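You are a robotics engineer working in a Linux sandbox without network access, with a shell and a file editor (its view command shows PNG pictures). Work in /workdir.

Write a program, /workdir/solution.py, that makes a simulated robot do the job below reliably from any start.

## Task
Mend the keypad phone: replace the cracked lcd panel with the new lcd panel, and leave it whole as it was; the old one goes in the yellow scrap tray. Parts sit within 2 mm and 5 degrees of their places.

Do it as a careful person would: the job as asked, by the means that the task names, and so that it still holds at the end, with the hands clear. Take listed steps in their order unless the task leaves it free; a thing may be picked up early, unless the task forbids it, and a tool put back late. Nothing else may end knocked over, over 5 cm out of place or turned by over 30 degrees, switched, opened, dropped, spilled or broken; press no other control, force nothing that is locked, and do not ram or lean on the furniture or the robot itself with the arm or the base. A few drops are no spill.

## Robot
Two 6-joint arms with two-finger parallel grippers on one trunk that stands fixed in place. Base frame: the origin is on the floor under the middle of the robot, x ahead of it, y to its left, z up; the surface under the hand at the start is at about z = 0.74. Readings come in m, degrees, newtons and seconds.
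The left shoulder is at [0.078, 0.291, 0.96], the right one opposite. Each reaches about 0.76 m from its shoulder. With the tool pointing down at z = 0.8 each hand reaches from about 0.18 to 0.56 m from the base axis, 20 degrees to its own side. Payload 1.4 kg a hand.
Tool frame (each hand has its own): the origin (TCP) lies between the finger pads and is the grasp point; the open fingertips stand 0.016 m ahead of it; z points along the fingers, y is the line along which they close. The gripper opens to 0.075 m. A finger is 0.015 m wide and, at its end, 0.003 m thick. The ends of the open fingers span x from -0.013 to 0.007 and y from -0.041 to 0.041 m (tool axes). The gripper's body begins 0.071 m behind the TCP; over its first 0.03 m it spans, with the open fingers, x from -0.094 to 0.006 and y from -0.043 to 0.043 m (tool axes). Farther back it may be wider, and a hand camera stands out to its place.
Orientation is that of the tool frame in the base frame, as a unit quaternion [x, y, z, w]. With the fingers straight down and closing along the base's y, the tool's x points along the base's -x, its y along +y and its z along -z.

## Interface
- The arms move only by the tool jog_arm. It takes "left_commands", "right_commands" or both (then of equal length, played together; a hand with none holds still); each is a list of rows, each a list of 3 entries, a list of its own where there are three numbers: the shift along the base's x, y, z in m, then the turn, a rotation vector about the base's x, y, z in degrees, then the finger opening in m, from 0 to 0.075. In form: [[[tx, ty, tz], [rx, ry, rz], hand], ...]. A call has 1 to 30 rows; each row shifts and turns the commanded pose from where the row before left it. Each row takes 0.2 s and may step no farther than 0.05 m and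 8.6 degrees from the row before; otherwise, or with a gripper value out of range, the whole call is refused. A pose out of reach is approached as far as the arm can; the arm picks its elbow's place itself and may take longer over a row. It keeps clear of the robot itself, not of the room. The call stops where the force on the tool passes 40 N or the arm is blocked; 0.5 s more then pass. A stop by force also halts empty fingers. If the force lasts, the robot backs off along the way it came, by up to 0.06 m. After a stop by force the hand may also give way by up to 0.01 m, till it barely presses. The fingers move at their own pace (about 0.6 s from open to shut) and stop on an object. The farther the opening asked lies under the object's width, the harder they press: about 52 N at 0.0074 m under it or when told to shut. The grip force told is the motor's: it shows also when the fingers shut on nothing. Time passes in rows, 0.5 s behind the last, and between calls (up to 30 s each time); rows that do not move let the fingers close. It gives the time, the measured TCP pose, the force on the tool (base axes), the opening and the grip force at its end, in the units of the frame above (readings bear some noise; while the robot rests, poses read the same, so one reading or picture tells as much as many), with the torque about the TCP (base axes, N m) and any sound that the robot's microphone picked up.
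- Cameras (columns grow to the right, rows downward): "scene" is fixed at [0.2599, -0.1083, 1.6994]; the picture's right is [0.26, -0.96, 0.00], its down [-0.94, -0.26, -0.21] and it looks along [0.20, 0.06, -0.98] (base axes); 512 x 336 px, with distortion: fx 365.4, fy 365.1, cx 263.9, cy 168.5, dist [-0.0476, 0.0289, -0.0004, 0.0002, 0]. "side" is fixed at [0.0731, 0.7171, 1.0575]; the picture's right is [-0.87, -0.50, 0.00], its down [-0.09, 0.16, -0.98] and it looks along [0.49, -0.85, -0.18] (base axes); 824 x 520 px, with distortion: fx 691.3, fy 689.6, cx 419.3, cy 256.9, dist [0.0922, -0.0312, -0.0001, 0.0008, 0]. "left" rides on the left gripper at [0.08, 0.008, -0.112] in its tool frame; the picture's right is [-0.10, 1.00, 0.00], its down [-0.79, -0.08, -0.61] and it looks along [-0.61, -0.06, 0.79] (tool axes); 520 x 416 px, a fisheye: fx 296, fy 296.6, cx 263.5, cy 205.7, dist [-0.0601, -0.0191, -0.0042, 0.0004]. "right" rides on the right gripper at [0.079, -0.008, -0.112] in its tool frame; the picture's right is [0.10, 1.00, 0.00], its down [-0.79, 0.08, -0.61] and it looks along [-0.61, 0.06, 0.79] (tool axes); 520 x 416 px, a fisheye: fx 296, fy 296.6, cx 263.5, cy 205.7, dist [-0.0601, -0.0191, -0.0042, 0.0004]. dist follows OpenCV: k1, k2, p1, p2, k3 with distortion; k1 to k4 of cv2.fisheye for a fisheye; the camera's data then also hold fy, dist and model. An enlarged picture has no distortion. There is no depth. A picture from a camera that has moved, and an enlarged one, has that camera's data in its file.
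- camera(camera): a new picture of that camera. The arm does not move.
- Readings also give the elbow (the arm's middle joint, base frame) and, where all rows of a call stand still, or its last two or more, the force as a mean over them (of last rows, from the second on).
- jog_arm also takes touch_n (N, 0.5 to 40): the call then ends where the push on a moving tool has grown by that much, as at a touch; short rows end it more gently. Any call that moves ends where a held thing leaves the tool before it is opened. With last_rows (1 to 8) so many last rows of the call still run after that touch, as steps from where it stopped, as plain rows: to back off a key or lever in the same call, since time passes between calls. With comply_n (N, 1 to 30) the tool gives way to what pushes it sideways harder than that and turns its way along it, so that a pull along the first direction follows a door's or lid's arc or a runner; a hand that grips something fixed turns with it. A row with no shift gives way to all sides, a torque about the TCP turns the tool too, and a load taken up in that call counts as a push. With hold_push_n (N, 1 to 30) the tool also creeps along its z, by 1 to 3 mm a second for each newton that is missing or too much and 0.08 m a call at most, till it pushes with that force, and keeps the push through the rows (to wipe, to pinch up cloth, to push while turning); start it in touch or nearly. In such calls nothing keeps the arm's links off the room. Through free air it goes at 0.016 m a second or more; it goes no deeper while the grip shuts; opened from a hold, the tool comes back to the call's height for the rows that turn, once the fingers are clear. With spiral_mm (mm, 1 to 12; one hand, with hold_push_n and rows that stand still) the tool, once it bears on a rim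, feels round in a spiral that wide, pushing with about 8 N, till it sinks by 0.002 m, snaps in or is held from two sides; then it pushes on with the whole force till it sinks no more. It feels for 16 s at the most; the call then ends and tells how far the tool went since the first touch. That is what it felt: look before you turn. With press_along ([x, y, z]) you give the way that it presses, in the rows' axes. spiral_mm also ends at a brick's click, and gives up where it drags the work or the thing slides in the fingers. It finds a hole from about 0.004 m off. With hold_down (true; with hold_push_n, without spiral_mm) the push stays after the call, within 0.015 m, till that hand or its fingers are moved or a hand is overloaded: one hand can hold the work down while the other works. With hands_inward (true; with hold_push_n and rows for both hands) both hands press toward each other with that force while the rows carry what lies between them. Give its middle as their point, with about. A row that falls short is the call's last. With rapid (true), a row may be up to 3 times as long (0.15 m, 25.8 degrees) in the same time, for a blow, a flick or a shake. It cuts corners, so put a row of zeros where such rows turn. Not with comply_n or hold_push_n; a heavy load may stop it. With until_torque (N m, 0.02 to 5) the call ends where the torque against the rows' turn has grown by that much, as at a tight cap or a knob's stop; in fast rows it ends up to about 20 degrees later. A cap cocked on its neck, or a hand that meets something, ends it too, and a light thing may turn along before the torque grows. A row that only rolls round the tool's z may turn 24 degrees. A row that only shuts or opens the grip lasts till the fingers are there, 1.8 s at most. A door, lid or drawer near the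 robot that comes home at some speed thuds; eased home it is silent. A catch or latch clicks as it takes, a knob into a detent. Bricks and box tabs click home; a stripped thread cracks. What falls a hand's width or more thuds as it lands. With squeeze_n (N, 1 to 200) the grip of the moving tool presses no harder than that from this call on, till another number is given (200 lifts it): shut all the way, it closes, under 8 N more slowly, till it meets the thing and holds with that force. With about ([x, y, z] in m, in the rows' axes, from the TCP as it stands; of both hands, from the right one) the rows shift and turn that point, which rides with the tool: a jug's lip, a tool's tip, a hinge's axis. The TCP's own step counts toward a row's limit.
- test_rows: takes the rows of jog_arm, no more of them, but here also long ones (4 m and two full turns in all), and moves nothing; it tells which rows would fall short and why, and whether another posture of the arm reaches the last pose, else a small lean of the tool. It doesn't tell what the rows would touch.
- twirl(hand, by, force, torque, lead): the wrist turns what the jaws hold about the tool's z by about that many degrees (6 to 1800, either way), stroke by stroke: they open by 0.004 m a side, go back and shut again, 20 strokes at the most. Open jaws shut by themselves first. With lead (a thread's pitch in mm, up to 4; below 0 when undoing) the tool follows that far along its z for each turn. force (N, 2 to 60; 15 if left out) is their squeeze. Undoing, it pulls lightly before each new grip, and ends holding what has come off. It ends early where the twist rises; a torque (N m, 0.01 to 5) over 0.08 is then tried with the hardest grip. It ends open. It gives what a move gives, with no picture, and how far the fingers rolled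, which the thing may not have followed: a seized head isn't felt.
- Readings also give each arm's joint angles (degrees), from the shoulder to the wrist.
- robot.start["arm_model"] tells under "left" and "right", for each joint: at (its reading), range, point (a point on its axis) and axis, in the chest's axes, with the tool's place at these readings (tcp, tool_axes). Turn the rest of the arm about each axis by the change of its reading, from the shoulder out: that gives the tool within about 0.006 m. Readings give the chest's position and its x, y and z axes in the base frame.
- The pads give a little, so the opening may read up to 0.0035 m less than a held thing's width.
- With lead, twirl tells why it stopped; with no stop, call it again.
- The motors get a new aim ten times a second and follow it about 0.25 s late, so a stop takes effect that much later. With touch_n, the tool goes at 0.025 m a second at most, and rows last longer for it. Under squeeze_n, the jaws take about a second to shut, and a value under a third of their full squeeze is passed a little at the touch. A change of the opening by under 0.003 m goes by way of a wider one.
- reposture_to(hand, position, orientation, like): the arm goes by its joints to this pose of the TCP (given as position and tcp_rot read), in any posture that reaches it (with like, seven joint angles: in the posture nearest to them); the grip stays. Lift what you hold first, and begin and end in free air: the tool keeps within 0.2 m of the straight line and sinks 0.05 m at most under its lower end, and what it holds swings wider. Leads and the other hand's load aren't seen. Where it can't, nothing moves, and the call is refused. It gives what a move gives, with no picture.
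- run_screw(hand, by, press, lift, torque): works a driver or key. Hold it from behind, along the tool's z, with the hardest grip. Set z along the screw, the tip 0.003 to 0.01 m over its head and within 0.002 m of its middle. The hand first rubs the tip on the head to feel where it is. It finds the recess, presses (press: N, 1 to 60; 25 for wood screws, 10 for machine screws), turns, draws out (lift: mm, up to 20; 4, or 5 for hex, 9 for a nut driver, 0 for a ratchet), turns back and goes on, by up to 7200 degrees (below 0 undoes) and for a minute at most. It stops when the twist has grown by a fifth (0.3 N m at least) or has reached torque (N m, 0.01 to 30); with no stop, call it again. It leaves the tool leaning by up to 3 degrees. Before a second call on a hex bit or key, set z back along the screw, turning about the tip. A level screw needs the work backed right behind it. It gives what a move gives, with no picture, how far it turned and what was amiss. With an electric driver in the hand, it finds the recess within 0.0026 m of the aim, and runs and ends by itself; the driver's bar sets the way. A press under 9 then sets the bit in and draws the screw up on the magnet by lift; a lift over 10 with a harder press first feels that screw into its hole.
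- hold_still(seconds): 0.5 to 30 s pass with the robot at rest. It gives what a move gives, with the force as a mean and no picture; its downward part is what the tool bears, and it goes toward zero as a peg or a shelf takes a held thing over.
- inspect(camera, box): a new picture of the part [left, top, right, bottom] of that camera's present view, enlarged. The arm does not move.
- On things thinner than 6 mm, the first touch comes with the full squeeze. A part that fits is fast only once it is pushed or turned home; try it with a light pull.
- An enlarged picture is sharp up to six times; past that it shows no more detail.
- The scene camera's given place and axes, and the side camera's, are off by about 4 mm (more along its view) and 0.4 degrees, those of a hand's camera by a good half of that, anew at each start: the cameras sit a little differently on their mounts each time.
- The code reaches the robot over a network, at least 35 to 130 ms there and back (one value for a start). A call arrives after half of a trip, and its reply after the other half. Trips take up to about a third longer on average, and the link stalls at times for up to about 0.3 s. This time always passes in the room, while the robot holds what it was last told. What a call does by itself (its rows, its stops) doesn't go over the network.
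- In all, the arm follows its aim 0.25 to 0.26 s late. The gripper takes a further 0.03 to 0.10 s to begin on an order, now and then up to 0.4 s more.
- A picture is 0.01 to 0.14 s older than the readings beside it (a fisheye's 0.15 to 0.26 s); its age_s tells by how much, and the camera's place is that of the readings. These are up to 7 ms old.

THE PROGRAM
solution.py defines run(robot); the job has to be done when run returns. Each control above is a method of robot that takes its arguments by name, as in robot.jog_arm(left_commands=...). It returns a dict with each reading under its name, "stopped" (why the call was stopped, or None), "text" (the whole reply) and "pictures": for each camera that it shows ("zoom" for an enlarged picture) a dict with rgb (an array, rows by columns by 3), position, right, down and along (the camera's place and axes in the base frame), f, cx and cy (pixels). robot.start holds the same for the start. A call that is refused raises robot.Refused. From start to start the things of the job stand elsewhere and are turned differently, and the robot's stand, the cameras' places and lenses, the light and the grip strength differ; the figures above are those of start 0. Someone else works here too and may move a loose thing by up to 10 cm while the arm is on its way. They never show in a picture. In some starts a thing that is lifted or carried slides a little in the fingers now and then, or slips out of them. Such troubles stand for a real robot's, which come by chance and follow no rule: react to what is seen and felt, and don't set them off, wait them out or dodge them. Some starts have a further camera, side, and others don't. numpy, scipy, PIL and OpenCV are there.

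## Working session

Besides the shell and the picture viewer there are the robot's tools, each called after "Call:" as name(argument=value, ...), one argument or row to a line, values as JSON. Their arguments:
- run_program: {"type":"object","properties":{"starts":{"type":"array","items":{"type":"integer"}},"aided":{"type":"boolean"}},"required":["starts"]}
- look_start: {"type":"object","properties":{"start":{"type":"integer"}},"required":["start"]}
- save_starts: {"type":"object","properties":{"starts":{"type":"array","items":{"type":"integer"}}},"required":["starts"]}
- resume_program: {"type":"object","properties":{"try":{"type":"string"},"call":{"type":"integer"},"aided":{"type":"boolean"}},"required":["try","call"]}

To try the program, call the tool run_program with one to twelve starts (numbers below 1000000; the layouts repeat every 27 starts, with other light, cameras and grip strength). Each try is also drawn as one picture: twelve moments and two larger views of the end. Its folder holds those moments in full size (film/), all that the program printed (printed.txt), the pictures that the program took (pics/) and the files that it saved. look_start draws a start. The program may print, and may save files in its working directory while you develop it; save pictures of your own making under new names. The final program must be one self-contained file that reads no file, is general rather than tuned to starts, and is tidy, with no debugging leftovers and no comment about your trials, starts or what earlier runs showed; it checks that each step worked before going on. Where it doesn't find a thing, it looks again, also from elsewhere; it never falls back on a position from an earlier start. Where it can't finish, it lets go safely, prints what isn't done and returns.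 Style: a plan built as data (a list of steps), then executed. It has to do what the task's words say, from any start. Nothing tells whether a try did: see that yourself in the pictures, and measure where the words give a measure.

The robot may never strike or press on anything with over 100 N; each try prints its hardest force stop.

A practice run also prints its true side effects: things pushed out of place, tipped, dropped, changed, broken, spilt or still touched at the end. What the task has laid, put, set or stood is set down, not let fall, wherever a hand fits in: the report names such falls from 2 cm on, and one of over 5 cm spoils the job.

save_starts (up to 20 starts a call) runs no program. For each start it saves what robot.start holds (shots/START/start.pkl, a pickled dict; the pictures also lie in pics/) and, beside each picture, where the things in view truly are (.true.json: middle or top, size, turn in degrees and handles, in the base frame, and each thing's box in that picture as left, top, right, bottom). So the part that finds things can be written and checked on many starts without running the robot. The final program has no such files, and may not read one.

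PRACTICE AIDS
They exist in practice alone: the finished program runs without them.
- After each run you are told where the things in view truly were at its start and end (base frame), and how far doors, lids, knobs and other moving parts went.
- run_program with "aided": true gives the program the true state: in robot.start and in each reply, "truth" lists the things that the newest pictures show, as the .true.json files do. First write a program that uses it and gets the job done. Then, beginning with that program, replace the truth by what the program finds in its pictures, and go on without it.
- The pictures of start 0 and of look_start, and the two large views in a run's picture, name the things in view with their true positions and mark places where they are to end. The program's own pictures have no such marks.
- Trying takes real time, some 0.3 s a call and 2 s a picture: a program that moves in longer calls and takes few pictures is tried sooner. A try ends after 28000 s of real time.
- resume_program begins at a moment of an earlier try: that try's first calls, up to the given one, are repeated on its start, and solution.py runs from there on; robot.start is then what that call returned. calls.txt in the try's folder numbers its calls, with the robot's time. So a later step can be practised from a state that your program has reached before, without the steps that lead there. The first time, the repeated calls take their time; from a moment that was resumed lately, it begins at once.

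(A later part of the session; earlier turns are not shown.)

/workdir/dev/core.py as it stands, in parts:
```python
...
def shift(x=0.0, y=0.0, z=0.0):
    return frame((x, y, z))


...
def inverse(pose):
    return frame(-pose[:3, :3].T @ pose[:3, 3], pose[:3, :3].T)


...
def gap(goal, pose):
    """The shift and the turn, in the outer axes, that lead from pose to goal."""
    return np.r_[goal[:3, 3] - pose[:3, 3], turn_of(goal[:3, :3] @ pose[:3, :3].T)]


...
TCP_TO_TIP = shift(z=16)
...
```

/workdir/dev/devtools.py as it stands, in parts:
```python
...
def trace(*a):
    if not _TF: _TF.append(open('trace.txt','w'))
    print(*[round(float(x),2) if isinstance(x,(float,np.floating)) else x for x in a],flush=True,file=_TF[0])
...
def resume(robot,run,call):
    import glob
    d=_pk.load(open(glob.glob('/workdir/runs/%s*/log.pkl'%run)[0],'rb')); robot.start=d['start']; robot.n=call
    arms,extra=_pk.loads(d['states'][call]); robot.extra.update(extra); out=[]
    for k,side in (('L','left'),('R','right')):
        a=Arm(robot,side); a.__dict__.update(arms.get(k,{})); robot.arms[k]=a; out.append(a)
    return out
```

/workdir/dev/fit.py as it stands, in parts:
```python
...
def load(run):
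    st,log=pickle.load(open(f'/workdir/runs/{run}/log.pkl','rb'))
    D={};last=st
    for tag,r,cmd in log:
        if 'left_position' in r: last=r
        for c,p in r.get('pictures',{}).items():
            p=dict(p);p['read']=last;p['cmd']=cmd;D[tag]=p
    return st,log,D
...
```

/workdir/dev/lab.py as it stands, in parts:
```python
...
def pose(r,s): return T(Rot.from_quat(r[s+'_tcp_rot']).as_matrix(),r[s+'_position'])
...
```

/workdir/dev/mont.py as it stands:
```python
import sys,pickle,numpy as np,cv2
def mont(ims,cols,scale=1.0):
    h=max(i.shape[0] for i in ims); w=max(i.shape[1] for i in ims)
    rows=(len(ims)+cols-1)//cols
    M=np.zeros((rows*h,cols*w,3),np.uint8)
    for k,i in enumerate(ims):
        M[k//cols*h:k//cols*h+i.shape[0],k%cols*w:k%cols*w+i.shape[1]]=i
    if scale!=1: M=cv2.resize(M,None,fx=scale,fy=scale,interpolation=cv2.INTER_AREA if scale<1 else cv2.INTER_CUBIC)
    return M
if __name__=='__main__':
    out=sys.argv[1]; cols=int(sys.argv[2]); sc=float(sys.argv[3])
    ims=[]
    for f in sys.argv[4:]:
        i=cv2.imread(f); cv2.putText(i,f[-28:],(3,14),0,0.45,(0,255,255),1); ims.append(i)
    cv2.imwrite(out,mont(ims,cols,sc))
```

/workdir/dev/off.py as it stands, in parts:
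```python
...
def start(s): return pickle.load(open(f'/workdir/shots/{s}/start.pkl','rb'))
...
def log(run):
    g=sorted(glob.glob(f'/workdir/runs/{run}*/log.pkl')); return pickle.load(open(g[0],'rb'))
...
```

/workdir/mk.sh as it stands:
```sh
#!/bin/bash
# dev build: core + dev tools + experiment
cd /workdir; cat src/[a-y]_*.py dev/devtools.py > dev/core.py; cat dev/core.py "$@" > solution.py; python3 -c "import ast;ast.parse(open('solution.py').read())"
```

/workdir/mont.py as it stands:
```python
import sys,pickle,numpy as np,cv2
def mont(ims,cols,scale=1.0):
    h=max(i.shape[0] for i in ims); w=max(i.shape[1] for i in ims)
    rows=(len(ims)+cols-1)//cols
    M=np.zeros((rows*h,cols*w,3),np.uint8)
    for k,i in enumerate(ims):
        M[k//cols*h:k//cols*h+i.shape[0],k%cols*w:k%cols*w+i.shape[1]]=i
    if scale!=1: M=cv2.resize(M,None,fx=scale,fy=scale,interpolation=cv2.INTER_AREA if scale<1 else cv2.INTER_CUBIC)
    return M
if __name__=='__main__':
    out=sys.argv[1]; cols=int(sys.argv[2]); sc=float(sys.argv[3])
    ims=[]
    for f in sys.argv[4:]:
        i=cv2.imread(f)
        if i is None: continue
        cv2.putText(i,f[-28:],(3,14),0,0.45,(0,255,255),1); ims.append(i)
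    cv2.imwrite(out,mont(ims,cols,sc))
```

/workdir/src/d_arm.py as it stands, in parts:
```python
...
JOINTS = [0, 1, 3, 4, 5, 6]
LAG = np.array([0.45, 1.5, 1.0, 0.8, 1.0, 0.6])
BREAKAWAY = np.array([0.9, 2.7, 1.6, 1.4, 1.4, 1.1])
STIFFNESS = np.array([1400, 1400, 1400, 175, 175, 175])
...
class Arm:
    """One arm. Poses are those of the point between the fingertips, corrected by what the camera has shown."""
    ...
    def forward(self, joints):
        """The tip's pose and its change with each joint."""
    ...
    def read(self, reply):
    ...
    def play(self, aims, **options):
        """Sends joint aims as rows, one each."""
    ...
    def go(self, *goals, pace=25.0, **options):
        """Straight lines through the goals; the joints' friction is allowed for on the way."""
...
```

View /workdir/start0/pics/000_scene.png

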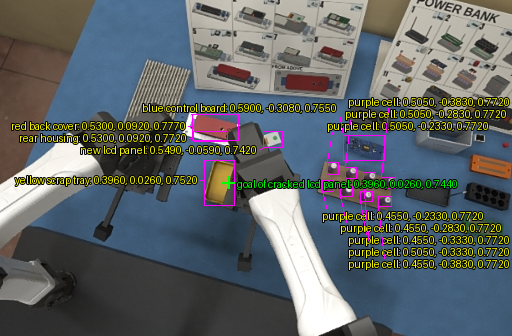

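View /workdir/start0/pics/000_side.png

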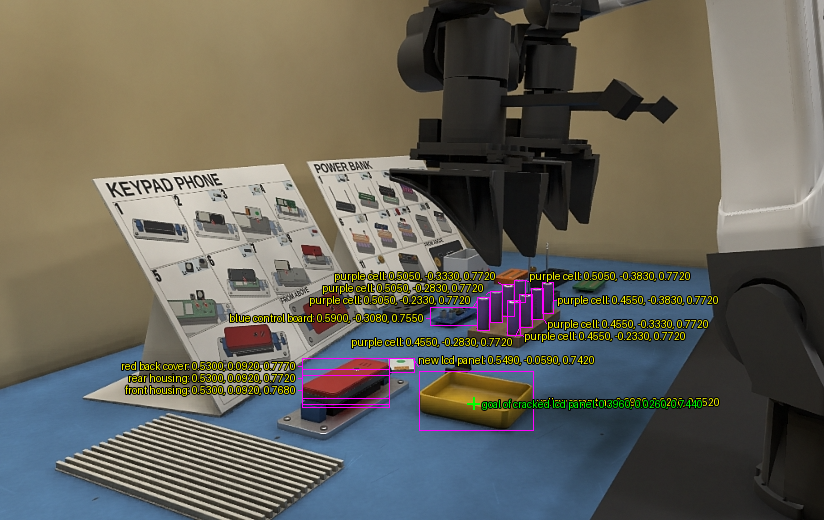

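```bash
cd /workdir && for f in dev/t2.py dev/t3.py dev/t4.py dev/t5.py dev/t6.py dev/t7.py dev/plot.py; do echo "--- $f"; cut -c1-220 $f; done; ls -lt v | head -30
```

```text
--- dev/t2.py
from t1 import *
s0=dict(w=21.2,l=54.4,z=29.6,r=4.5,ax0=-14,ax1=12,ay0=-4.6,ay1=10.3,az=30.6,bx0=-17,bx1=17,by0=14.4,by1=44.4,bz=30.6,sx=0,sy=-38,sz=34,sa=8.05,sb=5.57,h1x=10,h1y=-51.2,h2x=-4.1,h2y=51.5,hr=1.5,cx=0,cy=-19,cz=35.5,cr=3.1)
Ms={v+k:F0 for v in ('v0','v1','v2') for k in 'abc'}; Ms['v3']=F0
for v,g in (('v3',shift(2.2,-0.3)),('v4',shift(-5,0))):
    f=best_track(S[v+'b'],model(s0),scattered(F0@g,(1,1,1,.5,.5,.5),20),0.9,reaches=(16,10,6,3,2,2),blocks=hand_blocks(S[v].tip,75)); print(v,f.share,gap(f.pose,F0))
    for k in 'abc': Ms[v+k]=f.pose
s,Ms=shapefit(S,Ms,model,s0,list(s0),rngs=(6,5,3,2,2),refine={v+k:v for v in ('v3','v4') for k in 'abc'})
out([draw(S[k],carry(Ms[k],model(s).points),sc=1) for k in list(Ms)[6:]],4)
--- dev/t3.py
from off import *
from t1 import rect
S=snaps('016'); S.update({'o'+k:v for k,v in snaps('015').items()})
f=locate(S['sw'],HOLDER,F0,15,lifts=(0,-5,5)); print(f.share,f.count,gap(f.pose,F0),f.spread)
Fs=f.pose
def model(s):
    return (rect(-s['lw'],s['lw'],s['ly0'],s['ly1'],s['lz'],0,17,23,0.2)+rect(-s['fw'],s['fw'],s['fy0'],s['ly1'],s['lz'],0,10,6,1)
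      +rect(-s['kw'],s['kw'],s['ky0'],s['ky1'],s['kz'],0,18,21,0.2))
s0=dict(lw=17.5,ly0=-47,ly1=-1,lz=28.5,fw=10,fy0=-12.8,kw=18,ky0=4,ky1=46,kz=27.7)
Ms={k:F0 for k in ('ov0a','ov0b','ov0c','ov2a','ov2b','ov2c','ov1a','ov1b','ov1c')}; Ms.update({k:Fs for k in ('sa','sb','sc')})
s,_=shapefit(S,Ms,model,s0,list(s0),rngs=(8,5,3,2,2))
ims=[]
def col(x,y,z0,z1): return np.array([(x,y,z) for z in np.arange(z0,z1+.01,1)])
for k in ('sa','sb','sc','ta'):
    im=draw(S[k],carry(Fs,model(s).points),sc=1.2,gain=2)
    P=np.vstack([col(-19.1,-48.4,25,29),col(-19.1,0.6,25,29),col(-19.1,-4.7,25,29),col(10,-51.2,28,33),col(-4.1,51.3,28,33),col(-15,53,25,30),col(-15,-49.4,25,30),col(-24,45,23,28),col(-24,-40,23,28),col(-24,0,23,28)])
    ims.append(draw(S[k],carry(Fs,P),(0,0,255),1.2,im))
out(ims,2)
--- dev/t4.py
from off import *
class Rb: pass
r=Rb(); r.start=start(0); L=Arm(r,'left')
X=[];Y=[]
for run,base in (('013',56),('014',57),('015',80),('016',107)):
    d=log(run)
    for i,(n,kw,rep) in enumerate(d['log']):
        if n!='jog_arm': continue
        st=pickle.loads(d['states'][base+i+1])[0]['L']
        if st['joints'][2]<28: continue
        L.read(rep); pose,J=L.forward(L.joints); tcp=(pose@inverse(TCP_TO_TIP))[:3,3]
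        Jv=J[:3]+np.radians(np.cross(J[3:].T,tcp-pose[:3,3])).T
        tau=np.degrees(Jv.T)@np.array(rep['left_contact_force'])/1000+J[3:].T@np.array(rep['left_moment'])
        X.append(st['aim']-L.joints);Y.append(-tau)
X=np.array(X);Y=np.array(Y)
for j in range(6):
    A=np.c_[X[:,j],np.ones(len(X))]; c=np.linalg.lstsq(A,Y[:,j],rcond=None)[0]
    print(j,'Nm/deg %.3f off %.3f'%tuple(c),'res %.3f'%np.std(A@c-Y[:,j]),'range',X[:,j].min().round(2),X[:,j].max().round(2))
--- dev/t5.py
from off import *
from t1 import rect
S=snaps('016'); S.update({'o'+k:v for k,v in snaps('015').items()})
def model(s): return rect(-s['w'],s['w'],s['y0'],s['y1'],26.4,s['r'],24,57,0.05)
s0=dict(w=24,y0=-57,y1=57,r=7.3)
s,_=shapefit(S,{k:F0 for k in ('ov0a','ov0b','ov0c','ov2a','ov2b','ov2c','ov1a','ov1b','ov1c','ea','eb')},model,s0,list(s0),rngs=(4,3,2,2))
for k in ('a','b','c','d','e'):
    p=S[k]; bl=hand_blocks(p.tip,p.width)
    for sh in (HOLDER,HOLDER+KEYPAD,HOLDER+KEYPAD+FRONT):
        f=locate(p,sh,F0,4,blocks=bl); g=locate(p,PANEL,f.pose@PANEL_SEAT,4,blocks=bl)
        print(k,round(f.share,2),f.count,gap(f.pose,F0),f.spread,'| panel',round(g.share,2),g.count,gap(inverse(f.pose)@g.pose,PANEL_SEAT),g.spread)
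--- dev/t6.py
import sys; sys.path.insert(0,'/workdir/dev')
from fit import *
from mont import mont
st,log,D=load('005_start0')
F=T(None,[0.53,0.092,0.74])
Mr,q=find_fix(D['right_fix'],F,COVER);print(q); E=inv(F)@camT(D['right_fix'])@Mr; print(E[:3,3],np.degrees(logr(E[:3,:3])))
Ml,q=find_fix(D['z1'],F,COVER);print(q)
CT=inv(camT(st['pictures']['left']))@pose(st,'left'); print(CT,inv(CT))
toolF=inv(Ml)@CT
# tool frame relabelled so that planes y=const are z=const:  (X,Y,Z)=(z,x,y)
S=T(np.array([[0,1,0],[0,0,1],[1,0,0.]]))
ims=[ortho(D['right_f'],Mr@toolF@S,z,(-20,25),(-30,15),0.1,2) for z in (37.5,40.5,-37.5)]
ims+=[ortho(D['fing'],CT@S,z,(-20,25),(-30,15),0.1,2) for z in (37.5,-37.5)]
cv2.imwrite('/workdir/v/o.jpg',mont(ims,3))
--- dev/t7.py
import sys; sys.path.insert(0,'/workdir/dev')
from fit import *
from plot import plot
from mont import mont
o=np.array(pickle.load(open(sys.argv[1]+'/pulse.pkl','rb')))
cv2.imwrite('/workdir/v/o.png',mont([plot([(o[:75,0,j],o[:75,1,j]),(o[75:,0,j],o[75:,1,j])],f'j{j}',lines=False) for j in range(6)],3))
--- dev/plot.py
import numpy as np,cv2
COL=[(255,0,0),(0,140,0),(0,0,255),(200,0,200),(0,150,200),(0,0,0),(150,150,0)]
def plot(series,title='',size=(500,300),lines=True):
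    W,H=size; im=np.full((H,W,3),255,np.uint8)
    X=np.concatenate([s[0] for s in series]);Y=np.concatenate([s[1] for s in series])
    x0,x1,y0,y1=X.min(),X.max()+1e-9,Y.min(),Y.max()+1e-9
    f=lambda x,y:(int(45+(x-x0)/(x1-x0)*(W-55)),int(H-20-(y-y0)/(y1-y0)*(H-40)))
    for t in np.linspace(0,1,5):
        y=y0+t*(y1-y0);x=x0+t*(x1-x0)
        cv2.line(im,f(x0,y),f(x1,y),(225,)*3);cv2.putText(im,f'{y:.2f}',(0,f(x0,y)[1]+4),0,.38,(0,0,0))
        cv2.putText(im,f'{x:.1f}',(f(x,y0)[0]-12,H-4),0,.38,(0,0,0))
    for (x,y),c in zip(series,COL*3):
        p=[f(a,b) for a,b in zip(x,y)]
        for a in p: cv2.circle(im,a,2,c,-1)
        if lines:
            for a,b in zip(p,p[1:]): cv2.line(im,a,b,c,1,cv2.LINE_AA)
    cv2.putText(im,title,(50,14),0,.5,(0,0,0)); return im
total 1032
-rw-r--r-- 1 agent agent 166680 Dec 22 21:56 m.jpg
-rw-r--r-- 1 agent agent 291188 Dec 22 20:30 m1.jpg
-rw-r--r-- 1 agent agent  24541 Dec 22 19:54 o.png
-rw-r--r-- 1 agent agent 209472 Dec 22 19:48 o.jpg
-rw-r--r-- 1 agent agent   1311 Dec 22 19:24 M1.pkl
-rw-r--r-- 1 agent agent    782 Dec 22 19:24 M0.pkl
-rw-r--r-- 1 agent agent 347669 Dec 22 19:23 m2.jpg
```

```bash
cd /workdir && for f in dev/e3.py dev/e4.py dev/e5.py dev/e6.py; do echo "--- $f"; cut -c1-260 $f; done; python3 - <<'E'
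import pickle
d=pickle.load(open('runs/018_start0/log.pkl','rb'))
print(d['log'][1][2]['text'][:1500]); print(d['log'][1][2].keys())
E
```

```text
--- dev/e3.py
def main(robot,st):

    L=st['L']=Arm(type('X',(),dict(start=START))(),'left'); L.robot=robot
    restore(L,resume_state('011_start0')); L.play([L.aim]); show(L,'resumed')
    L.go(pointing((525,100,830),270,12),pointing((478,283,800),270,12)); show(L,'over mat')
    snap('w1',L.look(),tip=L.tip)
    zoom(L,'mat',(-90,120,0),(30,260,10))
    fixed(robot,'side','s1',(-90,120,0),(30,260,60))
    G=pointing((478,283,749),270,12)
    L.go(shift(z=10)@G,pace=10); show(L,'low'); fixed(robot,'side','s2',(-80,125,0),(-20,257,25))
    for k in range(3):
        L.go(shift(z=4-4*k)@G,pace=3); show(L,'down')
    fixed(robot,'side','s3',(-80,125,0),(-20,257,25))
    L.grip(62,5); show(L,'open'); zoom(L,'put',(-90,120,0),(-10,260,20))
    L.go(shift(z=60)@G); 
    for i,(p,az,lean) in enumerate([((530,130,830),270,0),((530,150,800),270,0),((530,92,800),270,20),((530,92,800),200,0),((530,92,810),130,10)]):
        L.opening=75
        L.go(pointing(np.array(p)+(0,0,20),az,lean),pointing(p,az,lean)); sync(L,'v%d'%i,True)
        zoom(L,'v%da'%i,(-25,-58,24),(25,-10,34)); zoom(L,'v%db'%i,(-25,-25,24),(25,25,34)); zoom(L,'v%dc'%i,(-25,10,24),(25,58,34))
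    L.go(pointing((450,150,880),180,0))
    fixed(robot,'side','sa',(-25,-58,24),(25,-10,34)); fixed(robot,'side','sb',(-25,-25,24),(25,25,34)); fixed(robot,'side','sc',(-25,10,24),(25,58,34))
--- dev/e4.py
def main(robot,st):
    L,R=resume(robot,'013',57)
    HB=HOLDER+BOARD
    L.play([L.aim]); sync(L,'a',25,HB)
    G=F@pointing((0,-2,27.8),270,1)
    L.go(shift(z=15)@G,pace=10); L.settle(shift(z=15)@G,MID); sync(L,'b',shape=HB)
    L.go(shift(z=3)@G,pace=6); L.settle(shift(z=1)@G,MID); sync(L,'c',shape=HB); L.settle(G,(0.5,0.8,0.4,0.6,0.6,0.5)); sync(L,'c2',shape=HB); show(L,'at')
    fixed(robot,'side','s0',(-30,-15,20),(-15,15,40))
    L.grip(0,6,squeeze_n=15); show(L,'gripped'); sync(L,'d',shape=HB)
    fixed(robot,'side','s1',(-30,-15,20),(-15,15,40))
    t=L.tip
    for k in range(1,9):
        q,_=L.solve(shift(z=5*k)@t); L.play([q,q]); show(L,'lift')
        if L.tip[2,3]>t[2,3]+12: break
    sync(L,'e'); fixed(robot,'side','s2',(-30,-60,20),(30,60,60))
--- dev/e5.py
def main(robot,st):
    L,R=resume(robot,'014',80)
    L.play([L.aim]); 
    fixed(robot,'side','s0',(-35,-20,25),(-15,25,50))
    G=pointing((550,283,748),270,1)
    L.go(pointing((525,110,790),270,1),pointing((550,283,785),270,1),shift(z=8)@G); show(L,'over mat')
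    L.go(shift(z=-3)@G,pace=3); show(L,'down')
    fixed(robot,'side','s1',(-10,170,0),(10,210,20))
    L.grip(50,5); show(L,'open')
    L.go(shift(z=50)@G); zoom(L,'bm',(-10,125,5),(50,255,10))
    fixed(robot,'side','s2',(-10,130,0),(45,250,15))
    for i,(p,az,lean) in enumerate([((530,130,830),270,5),((530,68,785),270,0),((530,92,790),270,20),((500,70,790),215,15),((490,120,790),150,20)]):
        L.opening=75
        L.go(pointing(np.array(p)+(0,0,20),az,lean),pointing(p,az,lean)); L.play([L.aim]*3); sync(L,'v%d'%i,15)
        zoom(L,'v%da'%i,(-25,-58,24),(25,-10,30)); zoom(L,'v%db'%i,(-25,-25,24),(25,25,30)); zoom(L,'v%dc'%i,(-25,10,24),(25,58,30))
    L.go(pointing((400,150,880),180,0))
    fixed(robot,'side','sa',(-25,-58,24),(25,-20,32)); fixed(robot,'side','sb',(-25,-20,24),(25,15,32)); fixed(robot,'side','sc',(-25,30,24),(25,58,32))
--- dev/e6.py
def main(robot,st):
    L,R=resume(robot,'015',107)
    L.go(pointing((530,100,850),270,10),pointing((420,150,880),220,10))
    fixed(robot,'side','sw',(-35,-90,0),(35,90,32))
    fixed(robot,'side','sa',(-25,-58,24),(0,-35,32)); fixed(robot,'side','sb',(-25,-10,24),(0,12,32)); fixed(robot,'side','sc',(-25,35,24),(0,58,32))
    G=F@pointing((0,-24,27),270,5); L.opening=43
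    L.go(pointing((530,80,830),270,5),shift(z=15)@G); sync(L,'a',15)
    L.go(shift(z=4)@G,pace=6); L.settle(shift(z=3)@G,MID); sync(L,'b'); L.settle(shift(z=3)@G,MID)
    for k in range(3):
        q=L.aim+[0,1.3,0,0,0,0]; L.play([q,q]); show(L,'down')
    sync(L,'c'); show(L,'down')
    fixed(robot,'side','s0',(-30,-35,20),(-15,-10,35))
    L.grip(0,6,squeeze_n=15); show(L,'gripped'); sync(L,'d'); show(L,'gripped')
    fixed(robot,'side','s1',(-30,-35,20),(-15,-10,35))
    L.play([L.joints]); show(L,'relaxed')
    L.go(shift(z=12)@L.tip,pace=3); show(L,'lifted')
    fixed(robot,'side','s2',(-30,-55,20),(20,0,45))
    zoom(L,'held',(-25,-55,25),(25,0,45))
    L.go(pointing((470,90,790),250,5),pointing((396,26,790),230,5),pointing((396,26,750),230,5)); show(L,'tray'); snap('t',L.look(),tip=L.tip)
    L.grip(45,4); L.go(pointing((396,26,810),230,5)); zoom(L,'tray',(-200,-120,0),(-70,-10,24))
    L.opening=60
    L.go(pointing((530,80,800),270,10)); sync(L,'e',15); zoom(L,'ea',(-25,-58,24),(25,-10,30)); zoom(L,'eb',(-25,-25,24),(25,25,30))
    L.go(pointing((530,100,850),270,10),pointing((420,150,880),220,10))
    fixed(robot,'side','ta',(-25,-58,24),(0,-35,32)); fixed(robot,'side','tb',(-25,-10,24),(0,12,32)); fixed(robot,'side','tc',(-25,-58,24),(25,12,32))
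time: 118.3
left_position: [0.5279, 0.0669, 0.7905]
left_tcp_rot: [-0.704, 0.709, -0.047, -0.021]
left_contact_force: [-0.8, 0.4, 1.1]
left_moment: [0.01, 0.04, 0.0]
left_gripper_width: 0.0341
left_grip_force: 12.3
left_joint angles: [20.6, 58.9, 0.0, 61.1, 55.9, 85.6, 110.3]
left_elbow: [0.2882, 0.2163, 1.0966]
right_position: [0.3215, -0.0846, 0.9616]
right_tcp_rot: [-0.008, 1.0, 0.0, 0.002]
right_contact_force: [0.2, 0.3, -0.9]
right_moment: [-0.01, 0.02, 0.0]
right_gripper_width: 0.0745
right_grip_force: 0.0
right_joint angles: [35.3, 22.6, 0.0, 81.5, 75.7, 90.1, 34.4]
right_elbow: [0.1608, -0.2332, 1.2053]
left joints allow a turn about the tool's z of: [60.0, 0.0]
chest position: [0.0, 0.0, 0.96]
chest axes: [[1.0, 0.0, 0.0], [0.0, 1.0, 0.0], [0.0, 0.0, 1.0]]
dict_keys(['stopped', 'text', 'time', 'left_position', 'left_tcp_rot', 'left_contact_force', 'left_moment', 'left_gripper_width', 'left_grip_force', 'left_joint angles', 'left_elbow', 'right_position', 'right_tcp_rot', 'right_contact_force', 'right_moment', 'right_gripper_width', 'right_grip_force', 'right_joint angles', 'right_elbow', "left joints allow a turn about the tool's z of", 'chest position', 'chest axes'])
```

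```bash
cd /workdir && cat > dev/e9.py <<'E'
def main(robot,st):
    L,R=resume(robot,'016',128)
    L.play([L.aim]); L.go(shift(z=45)@L.tip)
    q0=L.joints.copy(); rng=np.random.default_rng(0)
    trace(q0)
    for name,base,hi,lo,n,rep in (('fast',BREAKAWAY,1.3,0.6,14,1),('fast2',BREAKAWAY,1.6,0.7,24,1),('slow',LAG,1.6,0.8,12,2)):
        E=[]
        for k in range(8):
            q=q0+rng.uniform(-0.6,0.6,6); b=L.joints
            aims=[q+base*a*(-1)**i for i,a in enumerate(np.linspace(hi,lo,n)) for _ in range(rep)]+[q]
            L.play(aims,rapid=True); E.append(L.joints-q); trace(name,b-q,'->',L.joints-q,gap(L.tip,L.forward(q+L.offsets)[0])[:3])
        trace(name,'mean',np.mean(E,0),'sd',np.std(E,0))
    for sgn in (1,-1):
        b=L.joints; L.play([b+sgn*LAG*0.6])
        for k in range(14):
            a=b+sgn*(LAG*0.6+(k+1)*np.array([.06,.12,.1,.1,.1,.1])); L.play([a]); trace('ramp',a-b,L.joints-b,L.aim-L.joints)
        L.play([L.aim]*10); trace('wait',L.joints-b)
        L.play([L.joints]); trace('relax',L.joints-b)
E
./mk.sh dev/ehead.py dev/e9.py
```

```text
(no output)
```

Call:
resume_program(
  try="016_start0",
  call=128,
)

```text
start 0: the program ran to its end; ended at 269 s after 60 calls; force stops 0; side effects: kp cracked is still touched; picture: runs/019_start0/film.png
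truly, at the start (base frame, m): new lcd panel middle [0.549, -0.059, 0.742], turned -57.0 degrees; front housing middle [0.53, 0.092, 0.768], turned -90.0 degrees; rear housing middle [0.53, 0.092, 0.772], turned -90.0 degrees; red back cover middle [0.53, 0.092, 0.777], turned -90.0 degrees; scrap tray top [0.396, 0.026, 0.744], turned 2.0 degrees; yellow scrap tray middle [0.396, 0.026, 0.752], turned 2.0 degrees; purple cell middle [0.455, -0.233, 0.772], turned 98.0 degrees; purple cell middle [0.505, -0.233, 0.772], turned -90.0 degrees; purple cell middle [0.455, -0.283, 0.772], turned 145.0 degrees; purple cell middle [0.505, -0.283, 0.772], turned -43.0 degrees; purple cell middle [0.455, -0.333, 0.772], turned -168.0 degrees; purple cell middle [0.505, -0.333, 0.772], turned 4.0 degrees; purple cell middle [0.455, -0.383, 0.772], turned -121.0 degrees; purple cell middle [0.505, -0.383, 0.772], turned 51.0 degrees; blue control board middle [0.59, -0.308, 0.755], turned -92.0 degrees
truly, at the end (base frame, m): new lcd panel middle [0.549, -0.059, 0.742], turned -57.0 degrees; green main board middle [0.549, 0.283, 0.749], turned -90.0 degrees; tiny loudspeaker middle [0.549, 0.245, 0.751], turned -90.0 degrees; camera module middle [0.549, 0.264, 0.752], turned -90.0 degrees; front housing middle [0.53, 0.092, 0.768], turned -90.0 degrees; rear housing middle [0.474, 0.281, 0.753], turned -90.0 degrees; red back cover middle [0.474, 0.281, 0.758], turned -90.0 degrees; cracked lcd panel middle [0.524, 0.065, 0.808], turned -91.0 degrees; scrap tray top [0.396, 0.026, 0.744], turned 2.0 degrees; yellow scrap tray middle [0.396, 0.026, 0.752], turned 2.0 degrees; leaflet middle [0.769, -0.001, 0.873], turned -79.0 degrees; purple cell middle [0.455, -0.233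, 0.772], turned 98.0 degrees; purple cell middle [0.505, -0.233, 0.772], turned -90.0 degrees; purple cell middle [0.455, -0.283, 0.772], turned 145.0 degrees; purple cell middle [0.505, -0.283, 0.772], turned -43.0 degrees; purple cell middle [0.455, -0.333, 0.772], turned -168.0 degrees
```

```bash
cd /workdir; cat runs/019*/trace.txt
```

```text
[ 19.52  58.69  51.98  66.68  82.50 109.58]
fast [-0.16  0.28  0.55  0.58 -0.38 -0.50] -> [ 0.04  0.30 -0.19  0.13  0.22 -0.18] [-0.43  0.47 -1.99]
fast [ 0.07 -0.25 -0.80 -0.97  0.22  0.91] -> [ 0.04 -0.20  0.46 -0.18  0.31 -0.06] [-0.74  0.92 -0.66]
fast [-0.26  0.63  0.24  0.73  0.26 -0.71] -> [ 0.03  0.57  0.14 -0.20  0.38 -0.14] [-0.95  1.24 -5.95]
fast [ 0.70  0.10  0.98 -0.14  0.61 -0.26] -> [ 0.20  0.59 -0.83  0.66  0.40  0.04] [-0.75 -0.32 -1.86]
fast [-0.18  0.63 -1.99 -0.36  0.38  0.04] -> [0.03 0.75 0.42 0.15 0.29 0.03] [-4.19  2.23 -8.70]
fast [-0.06  0.74  1.46  0.46  0.48  0.44] -> [-0.02  0.45 -0.22  0.38  0.50  0.05] [-0.99  2.21 -3.49]
fast [ 0.22 -0.15 -1.18  0.82  0.44  0.04] -> [ 0.16  0.35 -1.69  1.11  0.42  0.14] [ 2.12 -0.89  4.08]
fast [ 0.03  1.01 -1.04  0.47  0.83 -0.23] -> [ 0.03  0.98  0.34  0.07  0.42 -0.11] [ -3.95   2.51 -10.55]
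fast mean [ 0.06  0.47 -0.20  0.26  0.37 -0.03] sd [0.07 0.33 0.69 0.41 0.08 0.10]
fast2 [ 0.64  0.39 -0.13  0.85 -0.36  0.57] -> [-0.01  0.57 -0.30 -0.08  0.24 -0.14] [ 0.44  0.72 -3.81]
fast2 [-0.32  1.39  0.10 -0.74  1.01 -0.14] -> [ 0.18  0.62 -1.23  0.15  0.42  0.34] [ 3.38 -1.49 -0.11]
fast2 [ 0.10  0.56 -0.80  0.41  0.34 -0.40] -> [ 0.08  0.88 -0.17  0.33  0.36  0.00] [-2.61  1.35 -7.41]
fast2 [ 0.33 -0.01 -0.50  0.90 -0.04 -0.30] -> [-0.14 -1.12  1.30 -0.68  0.33 -0.20] [0.35 2.27 3.56]
fast2 [-0.43 -1.14  1.14 -1.06  0.34 -0.28] -> [ 0.05 -0.11  0.55 -0.37  0.26 -0.16] [-0.73  0.60 -1.76]
fast2 [-0.56  0.49  0.24 -0.46  0.37  0.09] -> [-0.14  0.20 -0.75  0.34  0.37 -0.22] [2.34 1.67 1.35]
fast2 [ 0.50 -0.13 -0.70 -0.18  0.87 -0.16] -> [-0.03  1.04 -0.42 -0.09  0.36  0.04] [ 0.19  1.39 -7.43]
fast2 [-0.64  0.76  0.42 -0.00 -0.68 -0.23] -> [ 0.07 -0.26 -0.61  0.27  0.31 -0.02] [ 2.22 -0.48  4.72]
fast2 mean [ 0.01  0.23 -0.20 -0.01  0.33 -0.04] sd [0.10 0.66 0.74 0.34 0.06 0.17]
slow [ 1.01 -0.26 -1.66  0.32  0.91  0.85] -> [-0.01 -0.16  1.59 -0.63  0.42  0.04] [-3.89  2.81 -6.14]
slow [-0.79 -0.11  2.34 -0.29  0.46 -0.80] -> [ 0.02  0.44 -0.46 -0.19  0.25  0.02] [ 1.98 -0.12 -1.88]
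slow [ 0.94  0.67 -0.88  0.42 -0.08  1.12] -> [-0.01 -0.35  0.06  0.04  0.25 -0.09] [0.62 0.64 2.52]
slow [-0.87 -0.09 -0.32 -0.00  0.10 -0.15] -> [ 0.04  0.57 -1.48  0.98  0.10 -0.14] [ 1.06 -0.49  1.53]
slow [ 0.54  0.67 -1.52  0.39  0.80 -0.35] -> [-0.04  0.37 -0.56  0.04  0.30 -0.08] [ 1.92  0.69 -0.89]
slow [-0.70  0.61  0.45  0.37 -0.10 -0.45] -> [-0.17  0.05 -0.34  0.45  0.29 -0.24] [0.38 2.41 0.77]
slow [-0.08 -0.35 -0.54  0.30  0.01 -0.32] -> [ 0.11  0.25 -0.43  0.62  0.11  0.18] [-1.42 -0.16 -0.46]
slow [-0.07  0.47 -0.74  0.40  0.08  0.75] -> [ 0.13  0.36 -0.64  0.61  0.09  0.07] [-0.92 -0.61 -0.46]
slow mean [ 0.01  0.19 -0.28  0.24  0.23 -0.03] sd [0.09 0.30 0.81 0.49 0.11 0.12]
ramp [0.33 1.02 0.70 0.58 0.70 0.46] [ 0.27  0.01  1.09 -0.01  0.21  0.07] [ 0.06  1.01 -0.39  0.59  0.49  0.39]
ramp [0.39 1.14 0.80 0.68 0.80 0.56] [0.31 0.07 0.98 0.11 0.28 0.19] [ 0.08  1.07 -0.18  0.57  0.52  0.37]
ramp [0.45 1.26 0.90 0.78 0.90 0.66] [0.32 0.09 1.01 0.22 0.29 0.29] [ 0.13  1.17 -0.11  0.56  0.61  0.37]
ramp [0.51 1.38 1.00 0.88 1.00 0.76] [0.37 0.11 0.99 0.19 0.39 0.40] [0.14 1.27 0.01 0.69 0.61 0.36]
ramp [0.57 1.50 1.10 0.98 1.10 0.86] [0.37 0.61 0.60 1.09 0.51 0.38] [ 0.20  0.89  0.50 -0.11  0.59  0.48]
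ramp [0.63 1.62 1.20 1.08 1.20 0.96] [0.38 0.64 0.54 1.03 0.50 0.39] [0.25 0.98 0.66 0.05 0.70 0.57]
ramp [0.69 1.74 1.30 1.18 1.30 1.06] [0.37 0.61 0.59 1.08 0.90 0.77] [0.32 1.13 0.71 0.10 0.40 0.29]
ramp [0.75 1.86 1.40 1.28 1.40 1.16] [0.37 0.68 0.49 1.10 0.90 0.77] [0.38 1.18 0.91 0.18 0.50 0.39]
ramp [0.81 1.98 1.50 1.38 1.50 1.26] [0.45 0.69 0.90 1.11 1.11 0.78] [0.36 1.29 0.60 0.27 0.39 0.48]
ramp [0.87 2.10 1.60 1.48 1.60 1.36] [0.62 0.75 1.04 1.22 1.29 0.87] [0.25 1.35 0.56 0.26 0.31 0.49]
ramp [0.93 2.22 1.70 1.58 1.70 1.46] [0.62 0.91 1.11 1.40 1.29 0.87] [0.31 1.31 0.59 0.18 0.41 0.59]
ramp [0.99 2.34 1.80 1.68 1.80 1.56] [0.62 1.61 0.81 2.01 1.29 0.88] [ 0.37  0.73  0.99 -0.33  0.51  0.68]
ramp [1.05 2.46 1.90 1.78 1.90 1.66] [0.67 1.62 0.81 2.00 1.38 1.19] [ 0.38  0.84  1.09 -0.22  0.52  0.47]
ramp [1.11 2.58 2.00 1.88 2.00 1.76] [0.66 1.68 0.91 2.03 1.39 1.19] [ 0.45  0.90  1.09 -0.15  0.61  0.57]
wait [0.69 1.67 1.48 2.00 1.49 1.19]
relax [0.60 1.58 1.59 2.10 1.39 1.17]
ramp [-0.33 -1.02 -0.70 -0.58 -0.70 -0.46] [-0.20 -0.11 -0.71 -0.10 -0.01 -0.08] [-0.13 -0.91  0.01 -0.48 -0.69 -0.38]
ramp [-0.39 -1.14 -0.80 -0.68 -0.80 -0.56] [-0.23 -0.07 -1.28 -0.18  0.00 -0.10] [-0.16 -1.07  0.48 -0.50 -0.80 -0.46]
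ramp [-0.45 -1.26 -0.90 -0.78 -0.90 -0.66] [-0.28 -0.10 -1.22 -0.12 -0.03 -0.20] [-0.17 -1.16  0.32 -0.66 -0.87 -0.46]
ramp [-0.51 -1.38 -1.00 -0.88 -1.00 -0.76] [-0.29 -0.09 -1.29 -0.19 -0.20 -0.40] [-0.22 -1.29  0.29 -0.69 -0.80 -0.36]
ramp [-0.57 -1.50 -1.10 -0.98 -1.10 -0.86] [-0.32 -0.17 -1.39 -0.20 -0.30 -0.48] [-0.25 -1.33  0.29 -0.78 -0.80 -0.38]
ramp [-0.63 -1.62 -1.20 -1.08 -1.20 -0.96] [-0.33 -0.20 -1.59 -0.18 -0.50 -0.48] [-0.30 -1.42  0.39 -0.90 -0.70 -0.48]
ramp [-0.69 -1.74 -1.30 -1.18 -1.30 -1.06] [-0.34 -0.17 -1.68 -0.38 -0.59 -0.70] [-0.35 -1.57  0.38 -0.80 -0.71 -0.36]
ramp [-0.75 -1.86 -1.40 -1.28 -1.40 -1.16] [-0.34 -0.22 -1.59 -0.48 -0.58 -0.71] [-0.41 -1.64  0.19 -0.80 -0.82 -0.45]
ramp [-0.81 -1.98 -1.50 -1.38 -1.50 -1.26] [-0.35 -0.22 -1.62 -0.42 -0.58 -0.71] [-0.46 -1.76  0.12 -0.96 -0.92 -0.55]
ramp [-0.87 -2.10 -1.60 -1.48 -1.60 -1.36] [-0.37 -0.22 -1.82 -0.71 -0.69 -0.70] [-0.50 -1.88  0.22 -0.77 -0.91 -0.66]
ramp [-0.93 -2.22 -1.70 -1.58 -1.70 -1.46] [-0.39 -0.28 -1.78 -0.79 -0.70 -0.79] [-0.54 -1.94  0.08 -0.79 -1.00 -0.67]
ramp [-0.99 -2.34 -1.80 -1.68 -1.80 -1.56] [-0.50 -0.26 -1.90 -0.83 -0.79 -0.77] [-0.49 -2.08  0.10 -0.85 -1.01 -0.79]
ramp [-1.05 -2.46 -1.90 -1.78 -1.90 -1.66] [-0.54 -0.29 -2.01 -0.82 -0.98 -1.09] [-0.51 -2.17  0.11 -0.96 -0.92 -0.57]
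ramp [-1.11 -2.58 -2.00 -1.88 -2.00 -1.76] [-0.58 -0.36 -2.80 -0.82 -1.12 -1.08] [-0.53 -2.22  0.80 -1.06 -0.88 -0.68]
wait [-0.67 -0.39 -2.79 -0.89 -1.22 -1.09]
relax [-0.52 -0.35 -2.66 -0.88 -1.18 -0.99]
```

```bash
cd /workdir && cat > dev/t9.py <<'E'
from off import *
class Rb: pass
r=Rb(); r.start=start(0); L=Arm(r,'left')
d=log('019'); base=128
for i,(n,kw,rep) in enumerate(d['log']):
    if n!='jog_arm' or i<22: continue
    st=pickle.loads(d['states'][base+i+1])[0]['L']
    L.read(rep); pose,J=L.forward(L.joints); tcp=(pose@inverse(TCP_TO_TIP))[:3,3]
    Jv=J[:3]+np.radians(np.cross(J[3:].T,tcp-pose[:3,3])).T
    tau=np.degrees(Jv.T)@np.array(rep['left_contact_force'])/1000+J[3:].T@np.array(rep['left_moment'])
    print(i,rep['time'],np.array(rep['left_joint angles'])[JOINTS],'aim-q',st['aim']-L.joints,'tau/k',-tau/STIFFNESS*1000)
E
cd dev && python3 t9.py
```

```text
22 220.5 [ 19.30  59.00  52.00  66.80  82.50 109.20] aim-q [ 0.04 -0.37  0.56 -0.04 -0.30  0.08] tau/k [-0.05  0.09  0.05 -0.04  0.18  0.10]
23 226.1 [ 19.80  58.40  51.20  66.90  82.90 109.40] aim-q [ 0.17 -0.05  0.34 -0.45 -0.29  0.24] tau/k [ 0.27 -0.13  0.01  0.68 -0.76 -0.21]
24 231.7 [ 20.00  59.00  51.30  67.20  83.00 109.90] aim-q [-0.11 -0.25  0.43 -0.62 -0.11 -0.18] tau/k [ 0.00  0.41  0.55  3.13  0.51 -0.58]
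25 237.3 [ 20.20  58.90  51.40  67.40  83.00 109.20] aim-q [-0.13 -0.36  0.64 -0.61 -0.09 -0.07] tau/k [ 0.32  0.25  0.58  4.08 -0.66 -0.82]
26 238.1 [ 20.50  59.00  51.50  67.40  83.10 109.30] aim-q [0.00 0.81 0.50 0.47 0.51 0.28] tau/k [ 0.28  0.71  0.55  1.76  0.17 -0.27]
27 239.0 [ 20.50  58.90  52.50  67.40  83.20 109.30] aim-q [ 0.06  1.01 -0.39  0.59  0.49  0.39] tau/k [ 0.10 -0.17 -0.44 -3.34 -0.16  0.58]
28 239.8 [ 20.50  59.00  52.40  67.50  83.30 109.40] aim-q [ 0.08  1.07 -0.18  0.57  0.52  0.37] tau/k [-0.13 -0.29 -0.51 -3.28  0.25  0.79]
29 240.6 [ 20.50  59.00  52.40  67.60  83.30 109.50] aim-q [ 0.13  1.17 -0.11  0.56  0.61  0.37] tau/k [-0.11 -0.38 -0.74 -5.06  0.00  1.16]
30 241.4 [ 20.60  59.00  52.40  67.60  83.40 109.60] aim-q [0.14 1.27 0.01 0.69 0.61 0.36] tau/k [ 0.04  0.25 -0.02 -1.40  0.11  0.44]
31 242.2 [ 20.60  59.50  52.00  68.50  83.50 109.60] aim-q [ 0.20  0.89  0.50 -0.11  0.59  0.48] tau/k [-0.31 -0.77 -1.30 -8.46 -0.06  1.64]
32 242.9 [ 20.60  59.50  51.90  68.40  83.50 109.60] aim-q [0.25 0.98 0.66 0.05 0.70 0.57] tau/k [-0.05 -0.15 -0.32 -2.38  0.11  0.59]
33 243.7 [ 20.60  59.50  52.00  68.50  83.90 110.00] aim-q [0.32 1.13 0.71 0.10 0.40 0.29] tau/k [-0.49 -0.10 -0.51 -4.34  1.28  1.03]
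34 244.5 [ 20.60  59.60  51.90  68.50  83.90 110.00] aim-q [0.38 1.18 0.91 0.18 0.50 0.39] tau/k [ 0.09  0.55  0.38  0.92  0.56 -0.02]
35 245.3 [ 20.70  59.60  52.30  68.50  84.10 110.00] aim-q [0.36 1.29 0.60 0.27 0.39 0.48] tau/k [ 0.40  0.41  0.39  1.74 -0.37 -0.32]
36 246.1 [ 20.80  59.60  52.40  68.60  84.30 110.10] aim-q [0.25 1.35 0.56 0.26 0.31 0.49] tau/k [-0.21 -0.45 -0.71 -4.40  0.30  0.98]
37 247.1 [ 20.80  59.80  52.50  68.80  84.30 110.10] aim-q [0.31 1.31 0.59 0.18 0.41 0.59] tau/k [-0.44 -0.49 -1.05 -7.49  0.38  1.53]
38 247.9 [ 20.80  60.50  52.20  69.40  84.30 110.10] aim-q [ 0.37  0.73  0.99 -0.33  0.51  0.68] tau/k [-0.06 -0.06 -0.21 -1.67  0.29  0.34]
39 248.7 [ 20.90  60.50  52.20  69.40  84.40 110.40] aim-q [ 0.38  0.84  1.09 -0.22  0.52  0.47] tau/k [ 0.18  0.35  0.26  0.83 -0.02  0.06]
40 249.6 [ 20.90  60.60  52.30  69.40  84.40 110.40] aim-q [ 0.45  0.90  1.09 -0.15  0.61  0.57] tau/k [ 0.26  0.40  0.42  1.85 -0.16 -0.27]
41 252.2 [ 20.90  60.60  52.90  69.40  84.50 110.40] aim-q [ 0.42  0.91  0.52 -0.12  0.51  0.57] tau/k [ 0.50  0.14 -0.07 -1.33 -0.98  0.19]
42 253.0 [ 20.80  60.50  53.00  69.50  84.40 110.40] aim-q [ 0.09  0.09 -0.10 -0.10  0.10  0.02] tau/k [-0.19 -0.63 -0.97 -5.92 -0.30  1.41]
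43 253.8 [ 20.70  60.40  52.60  69.40  84.40 110.40] aim-q [-0.13 -0.85 -0.24 -0.40 -0.60 -0.37] tau/k [-0.18 -0.57 -0.50 -1.99  0.08  0.21]
44 254.6 [ 20.60  60.40  52.30  69.40  84.40 110.30] aim-q [-0.13 -0.91  0.01 -0.48 -0.69 -0.38] tau/k [-0.10 -0.65 -0.73 -3.62 -0.42  0.60]
45 255.4 [ 20.60  60.40  51.70  69.30  84.40 110.30] aim-q [-0.16 -1.07  0.48 -0.50 -0.80 -0.46] tau/k [ 0.10  0.12  0.45  3.59 -0.17 -0.91]
46 256.2 [ 20.50  60.40  51.80  69.40  84.40 110.20] aim-q [-0.17 -1.16  0.32 -0.66 -0.87 -0.46] tau/k [ 0.24 -0.38 -0.34 -1.36 -0.98 -0.06]
47 257.0 [ 20.50  60.40  51.70  69.30  84.20 110.00] aim-q [-0.22 -1.29  0.29 -0.69 -0.80 -0.36] tau/k [ 0.16  0.06  0.51  4.31 -0.27 -0.94]
48 257.8 [ 20.50  60.30  51.60  69.30  84.10 109.90] aim-q [-0.25 -1.33  0.29 -0.78 -0.80 -0.38] tau/k [ 0.08 -0.54 -0.64 -3.27 -0.74  0.31]
49 258.6 [ 20.50  60.30  51.40  69.30  83.90 109.90] aim-q [-0.30 -1.42  0.39 -0.90 -0.70 -0.48] tau/k [-0.25 -0.49 -0.22  0.35  0.04 -0.13]
50 259.4 [ 20.50  60.30  51.30  69.10  83.80 109.70] aim-q [-0.35 -1.57  0.38 -0.80 -0.71 -0.36] tau/k [-0.26  0.07  0.68  6.11  0.68 -1.30]
51 260.2 [ 20.50  60.30  51.40  69.00  83.80 109.70] aim-q [-0.41 -1.64  0.19 -0.80 -0.82 -0.45] tau/k [-0.38 -0.12  0.04  0.89  0.94 -0.19]
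52 261.0 [ 20.50  60.30  51.40  69.10  83.80 109.70] aim-q [-0.46 -1.76  0.12 -0.96 -0.92 -0.55] tau/k [ 0.09 -0.31 -0.15  0.08 -0.79 -0.30]
53 261.8 [ 20.40  60.30  51.20  68.80  83.70 109.70] aim-q [-0.50 -1.88  0.22 -0.77 -0.91 -0.66] tau/k [ 0.03 -0.01  0.72  6.71 -0.18 -1.38]
54 262.6 [ 20.40  60.20  51.20  68.70  83.70 109.60] aim-q [-0.54 -1.94  0.08 -0.79 -1.00 -0.67] tau/k [ 0.10 -0.50 -0.45 -1.75 -0.93  0.11]
55 263.4 [ 20.30  60.20  51.10  68.70  83.60 109.60] aim-q [-0.49 -2.08  0.10 -0.85 -1.01 -0.79] tau/k [-0.01 -0.40  0.13  2.94 -0.52 -0.85]
56 264.4 [ 20.30  60.20  51.00  68.70  83.40 109.30] aim-q [-0.51 -2.17  0.11 -0.96 -0.92 -0.57] tau/k [-0.12 -0.47 -0.25 -0.15 -0.39 -0.15]
57 265.3 [ 20.20  60.10  50.20  68.70  83.30 109.30] aim-q [-0.53 -2.22  0.80 -1.06 -0.88 -0.68] tau/k [ 0.28  0.06  0.55  4.91 -0.78 -1.12]
58 267.9 [ 20.10  60.10  50.20  68.60  83.20 109.30] aim-q [-0.44 -2.19  0.79 -0.99 -0.78 -0.67] tau/k [-0.02  0.64  1.16  7.84  0.56 -1.40]
59 268.7 [ 20.30  60.10  50.30  68.60  83.20 109.40] aim-q [-0.16 -0.04 -0.13 -0.01 -0.04 -0.09] tau/k [ 0.11 -0.67 -0.70 -3.32 -1.12  0.70]
```

```bash
cd /workdir && cat > dev/e9.py <<'E'
def main(robot,st):
    L,R=resume(robot,'016',128)
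    L.play([L.aim]); L.go(shift(z=45)@L.tip)
    q0=L.joints.copy(); rng=np.random.default_rng(0)
    C=np.array([0,-0.5,0.45,-0.1,-0.15,0]); W=np.array([0.35,1.5,0.2,0.5,0.6,0.5])
    for name,d,n,hold in (('a',(1.5,3,2,2,1.5,1.5),3,0),('b',(1.5,3,2,2,1.5,1.5),8,0),('c',(1.5,3,-2,-2,1.5,1.5),3,0),('d',(1.5,3,-2,-2,1.5,1.5),3,2),('e',(1,1.5,-1,1,1,1),2,0)):
        E=[]; d=np.array(d,float); s=np.sign(d)
        for k in range(7):
            q=q0+rng.uniform(-0.6,0.6,6)
            aims=[q+C-d-s*W]*2+[q+C-d*f+s*W for f in np.linspace(1,0,n+1)]+[q+C+s*W]*hold+[q+C]
            L.play(aims,rapid=True); E.append(np.r_[L.joints-q,gap(L.tip,L.forward(q+L.offsets)[0])[:3]]); trace(name,E[-1])
        trace(name,'mean',np.mean(E,0),'sd',np.std(E,0))
E
./mk.sh dev/ehead.py dev/e9.py
```

```text
(no output)
```

Call:
resume_program(
  try="016_start0",
  call=128,
)

```text
start 0: the program ran to its end; ended at 197 s after 37 calls; force stops 0; side effects: kp cracked is still touched; picture: runs/020_start0/film.png
truly, at the start (base frame, m): new lcd panel middle [0.549, -0.059, 0.742], turned -57.0 degrees; front housing middle [0.53, 0.092, 0.768], turned -90.0 degrees; rear housing middle [0.53, 0.092, 0.772], turned -90.0 degrees; red back cover middle [0.53, 0.092, 0.777], turned -90.0 degrees; scrap tray top [0.396, 0.026, 0.744], turned 2.0 degrees; yellow scrap tray middle [0.396, 0.026, 0.752], turned 2.0 degrees; purple cell middle [0.455, -0.233, 0.772], turned 98.0 degrees; purple cell middle [0.505, -0.233, 0.772], turned -90.0 degrees; purple cell middle [0.455, -0.283, 0.772], turned 145.0 degrees; purple cell middle [0.505, -0.283, 0.772], turned -43.0 degrees; purple cell middle [0.455, -0.333, 0.772], turned -168.0 degrees; purple cell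 middle [0.505, -0.333, 0.772], turned 4.0 degrees; purple cell middle [0.455, -0.383, 0.772], turned -121.0 degrees; purple cell middle [0.505, -0.383, 0.772], turned 51.0 degrees; blue control board middle [0.59, -0.308, 0.755], turned -92.0 degrees
truly, at the end (base frame, m): new lcd panel middle [0.549, -0.059, 0.742], turned -57.0 degrees; green main board middle [0.549, 0.283, 0.749], turned -90.0 degrees; tiny loudspeaker middle [0.549, 0.245, 0.751], turned -90.0 degrees; camera module middle [0.549, 0.264, 0.752], turned -90.0 degrees; front housing middle [0.53, 0.092, 0.768], turned -90.0 degrees; rear housing middle [0.474, 0.281, 0.753], turned -90.0 degrees; red back cover middle [0.474, 0.281, 0.758], turned -90.0 degrees; cracked lcd panel middle [0.535, 0.069, 0.818], turned -90.0 degrees; scrap tray top [0.396, 0.026, 0.744], turned 2.0 degrees; yellow scrap tray middle [0.396, 0.026, 0.752], turned 2.0 degrees; leaflet middle [0.769, -0.001, 0.873], turned -79.0 degrees; purple cell middle [0.455, -0.233, 0.772], turned 98.0 degrees; purple cell middle [0.505, -0.233, 0.772], turned -90.0 degrees; purple cell middle [0.455, -0.283, 0.772], turned 145.0 degrees; purple cell middle [0.505, -0.283, 0.772], turned -43.0 degrees; purple cell middle [0.455, -0.333, 0.772], turned -168.0 degrees
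```

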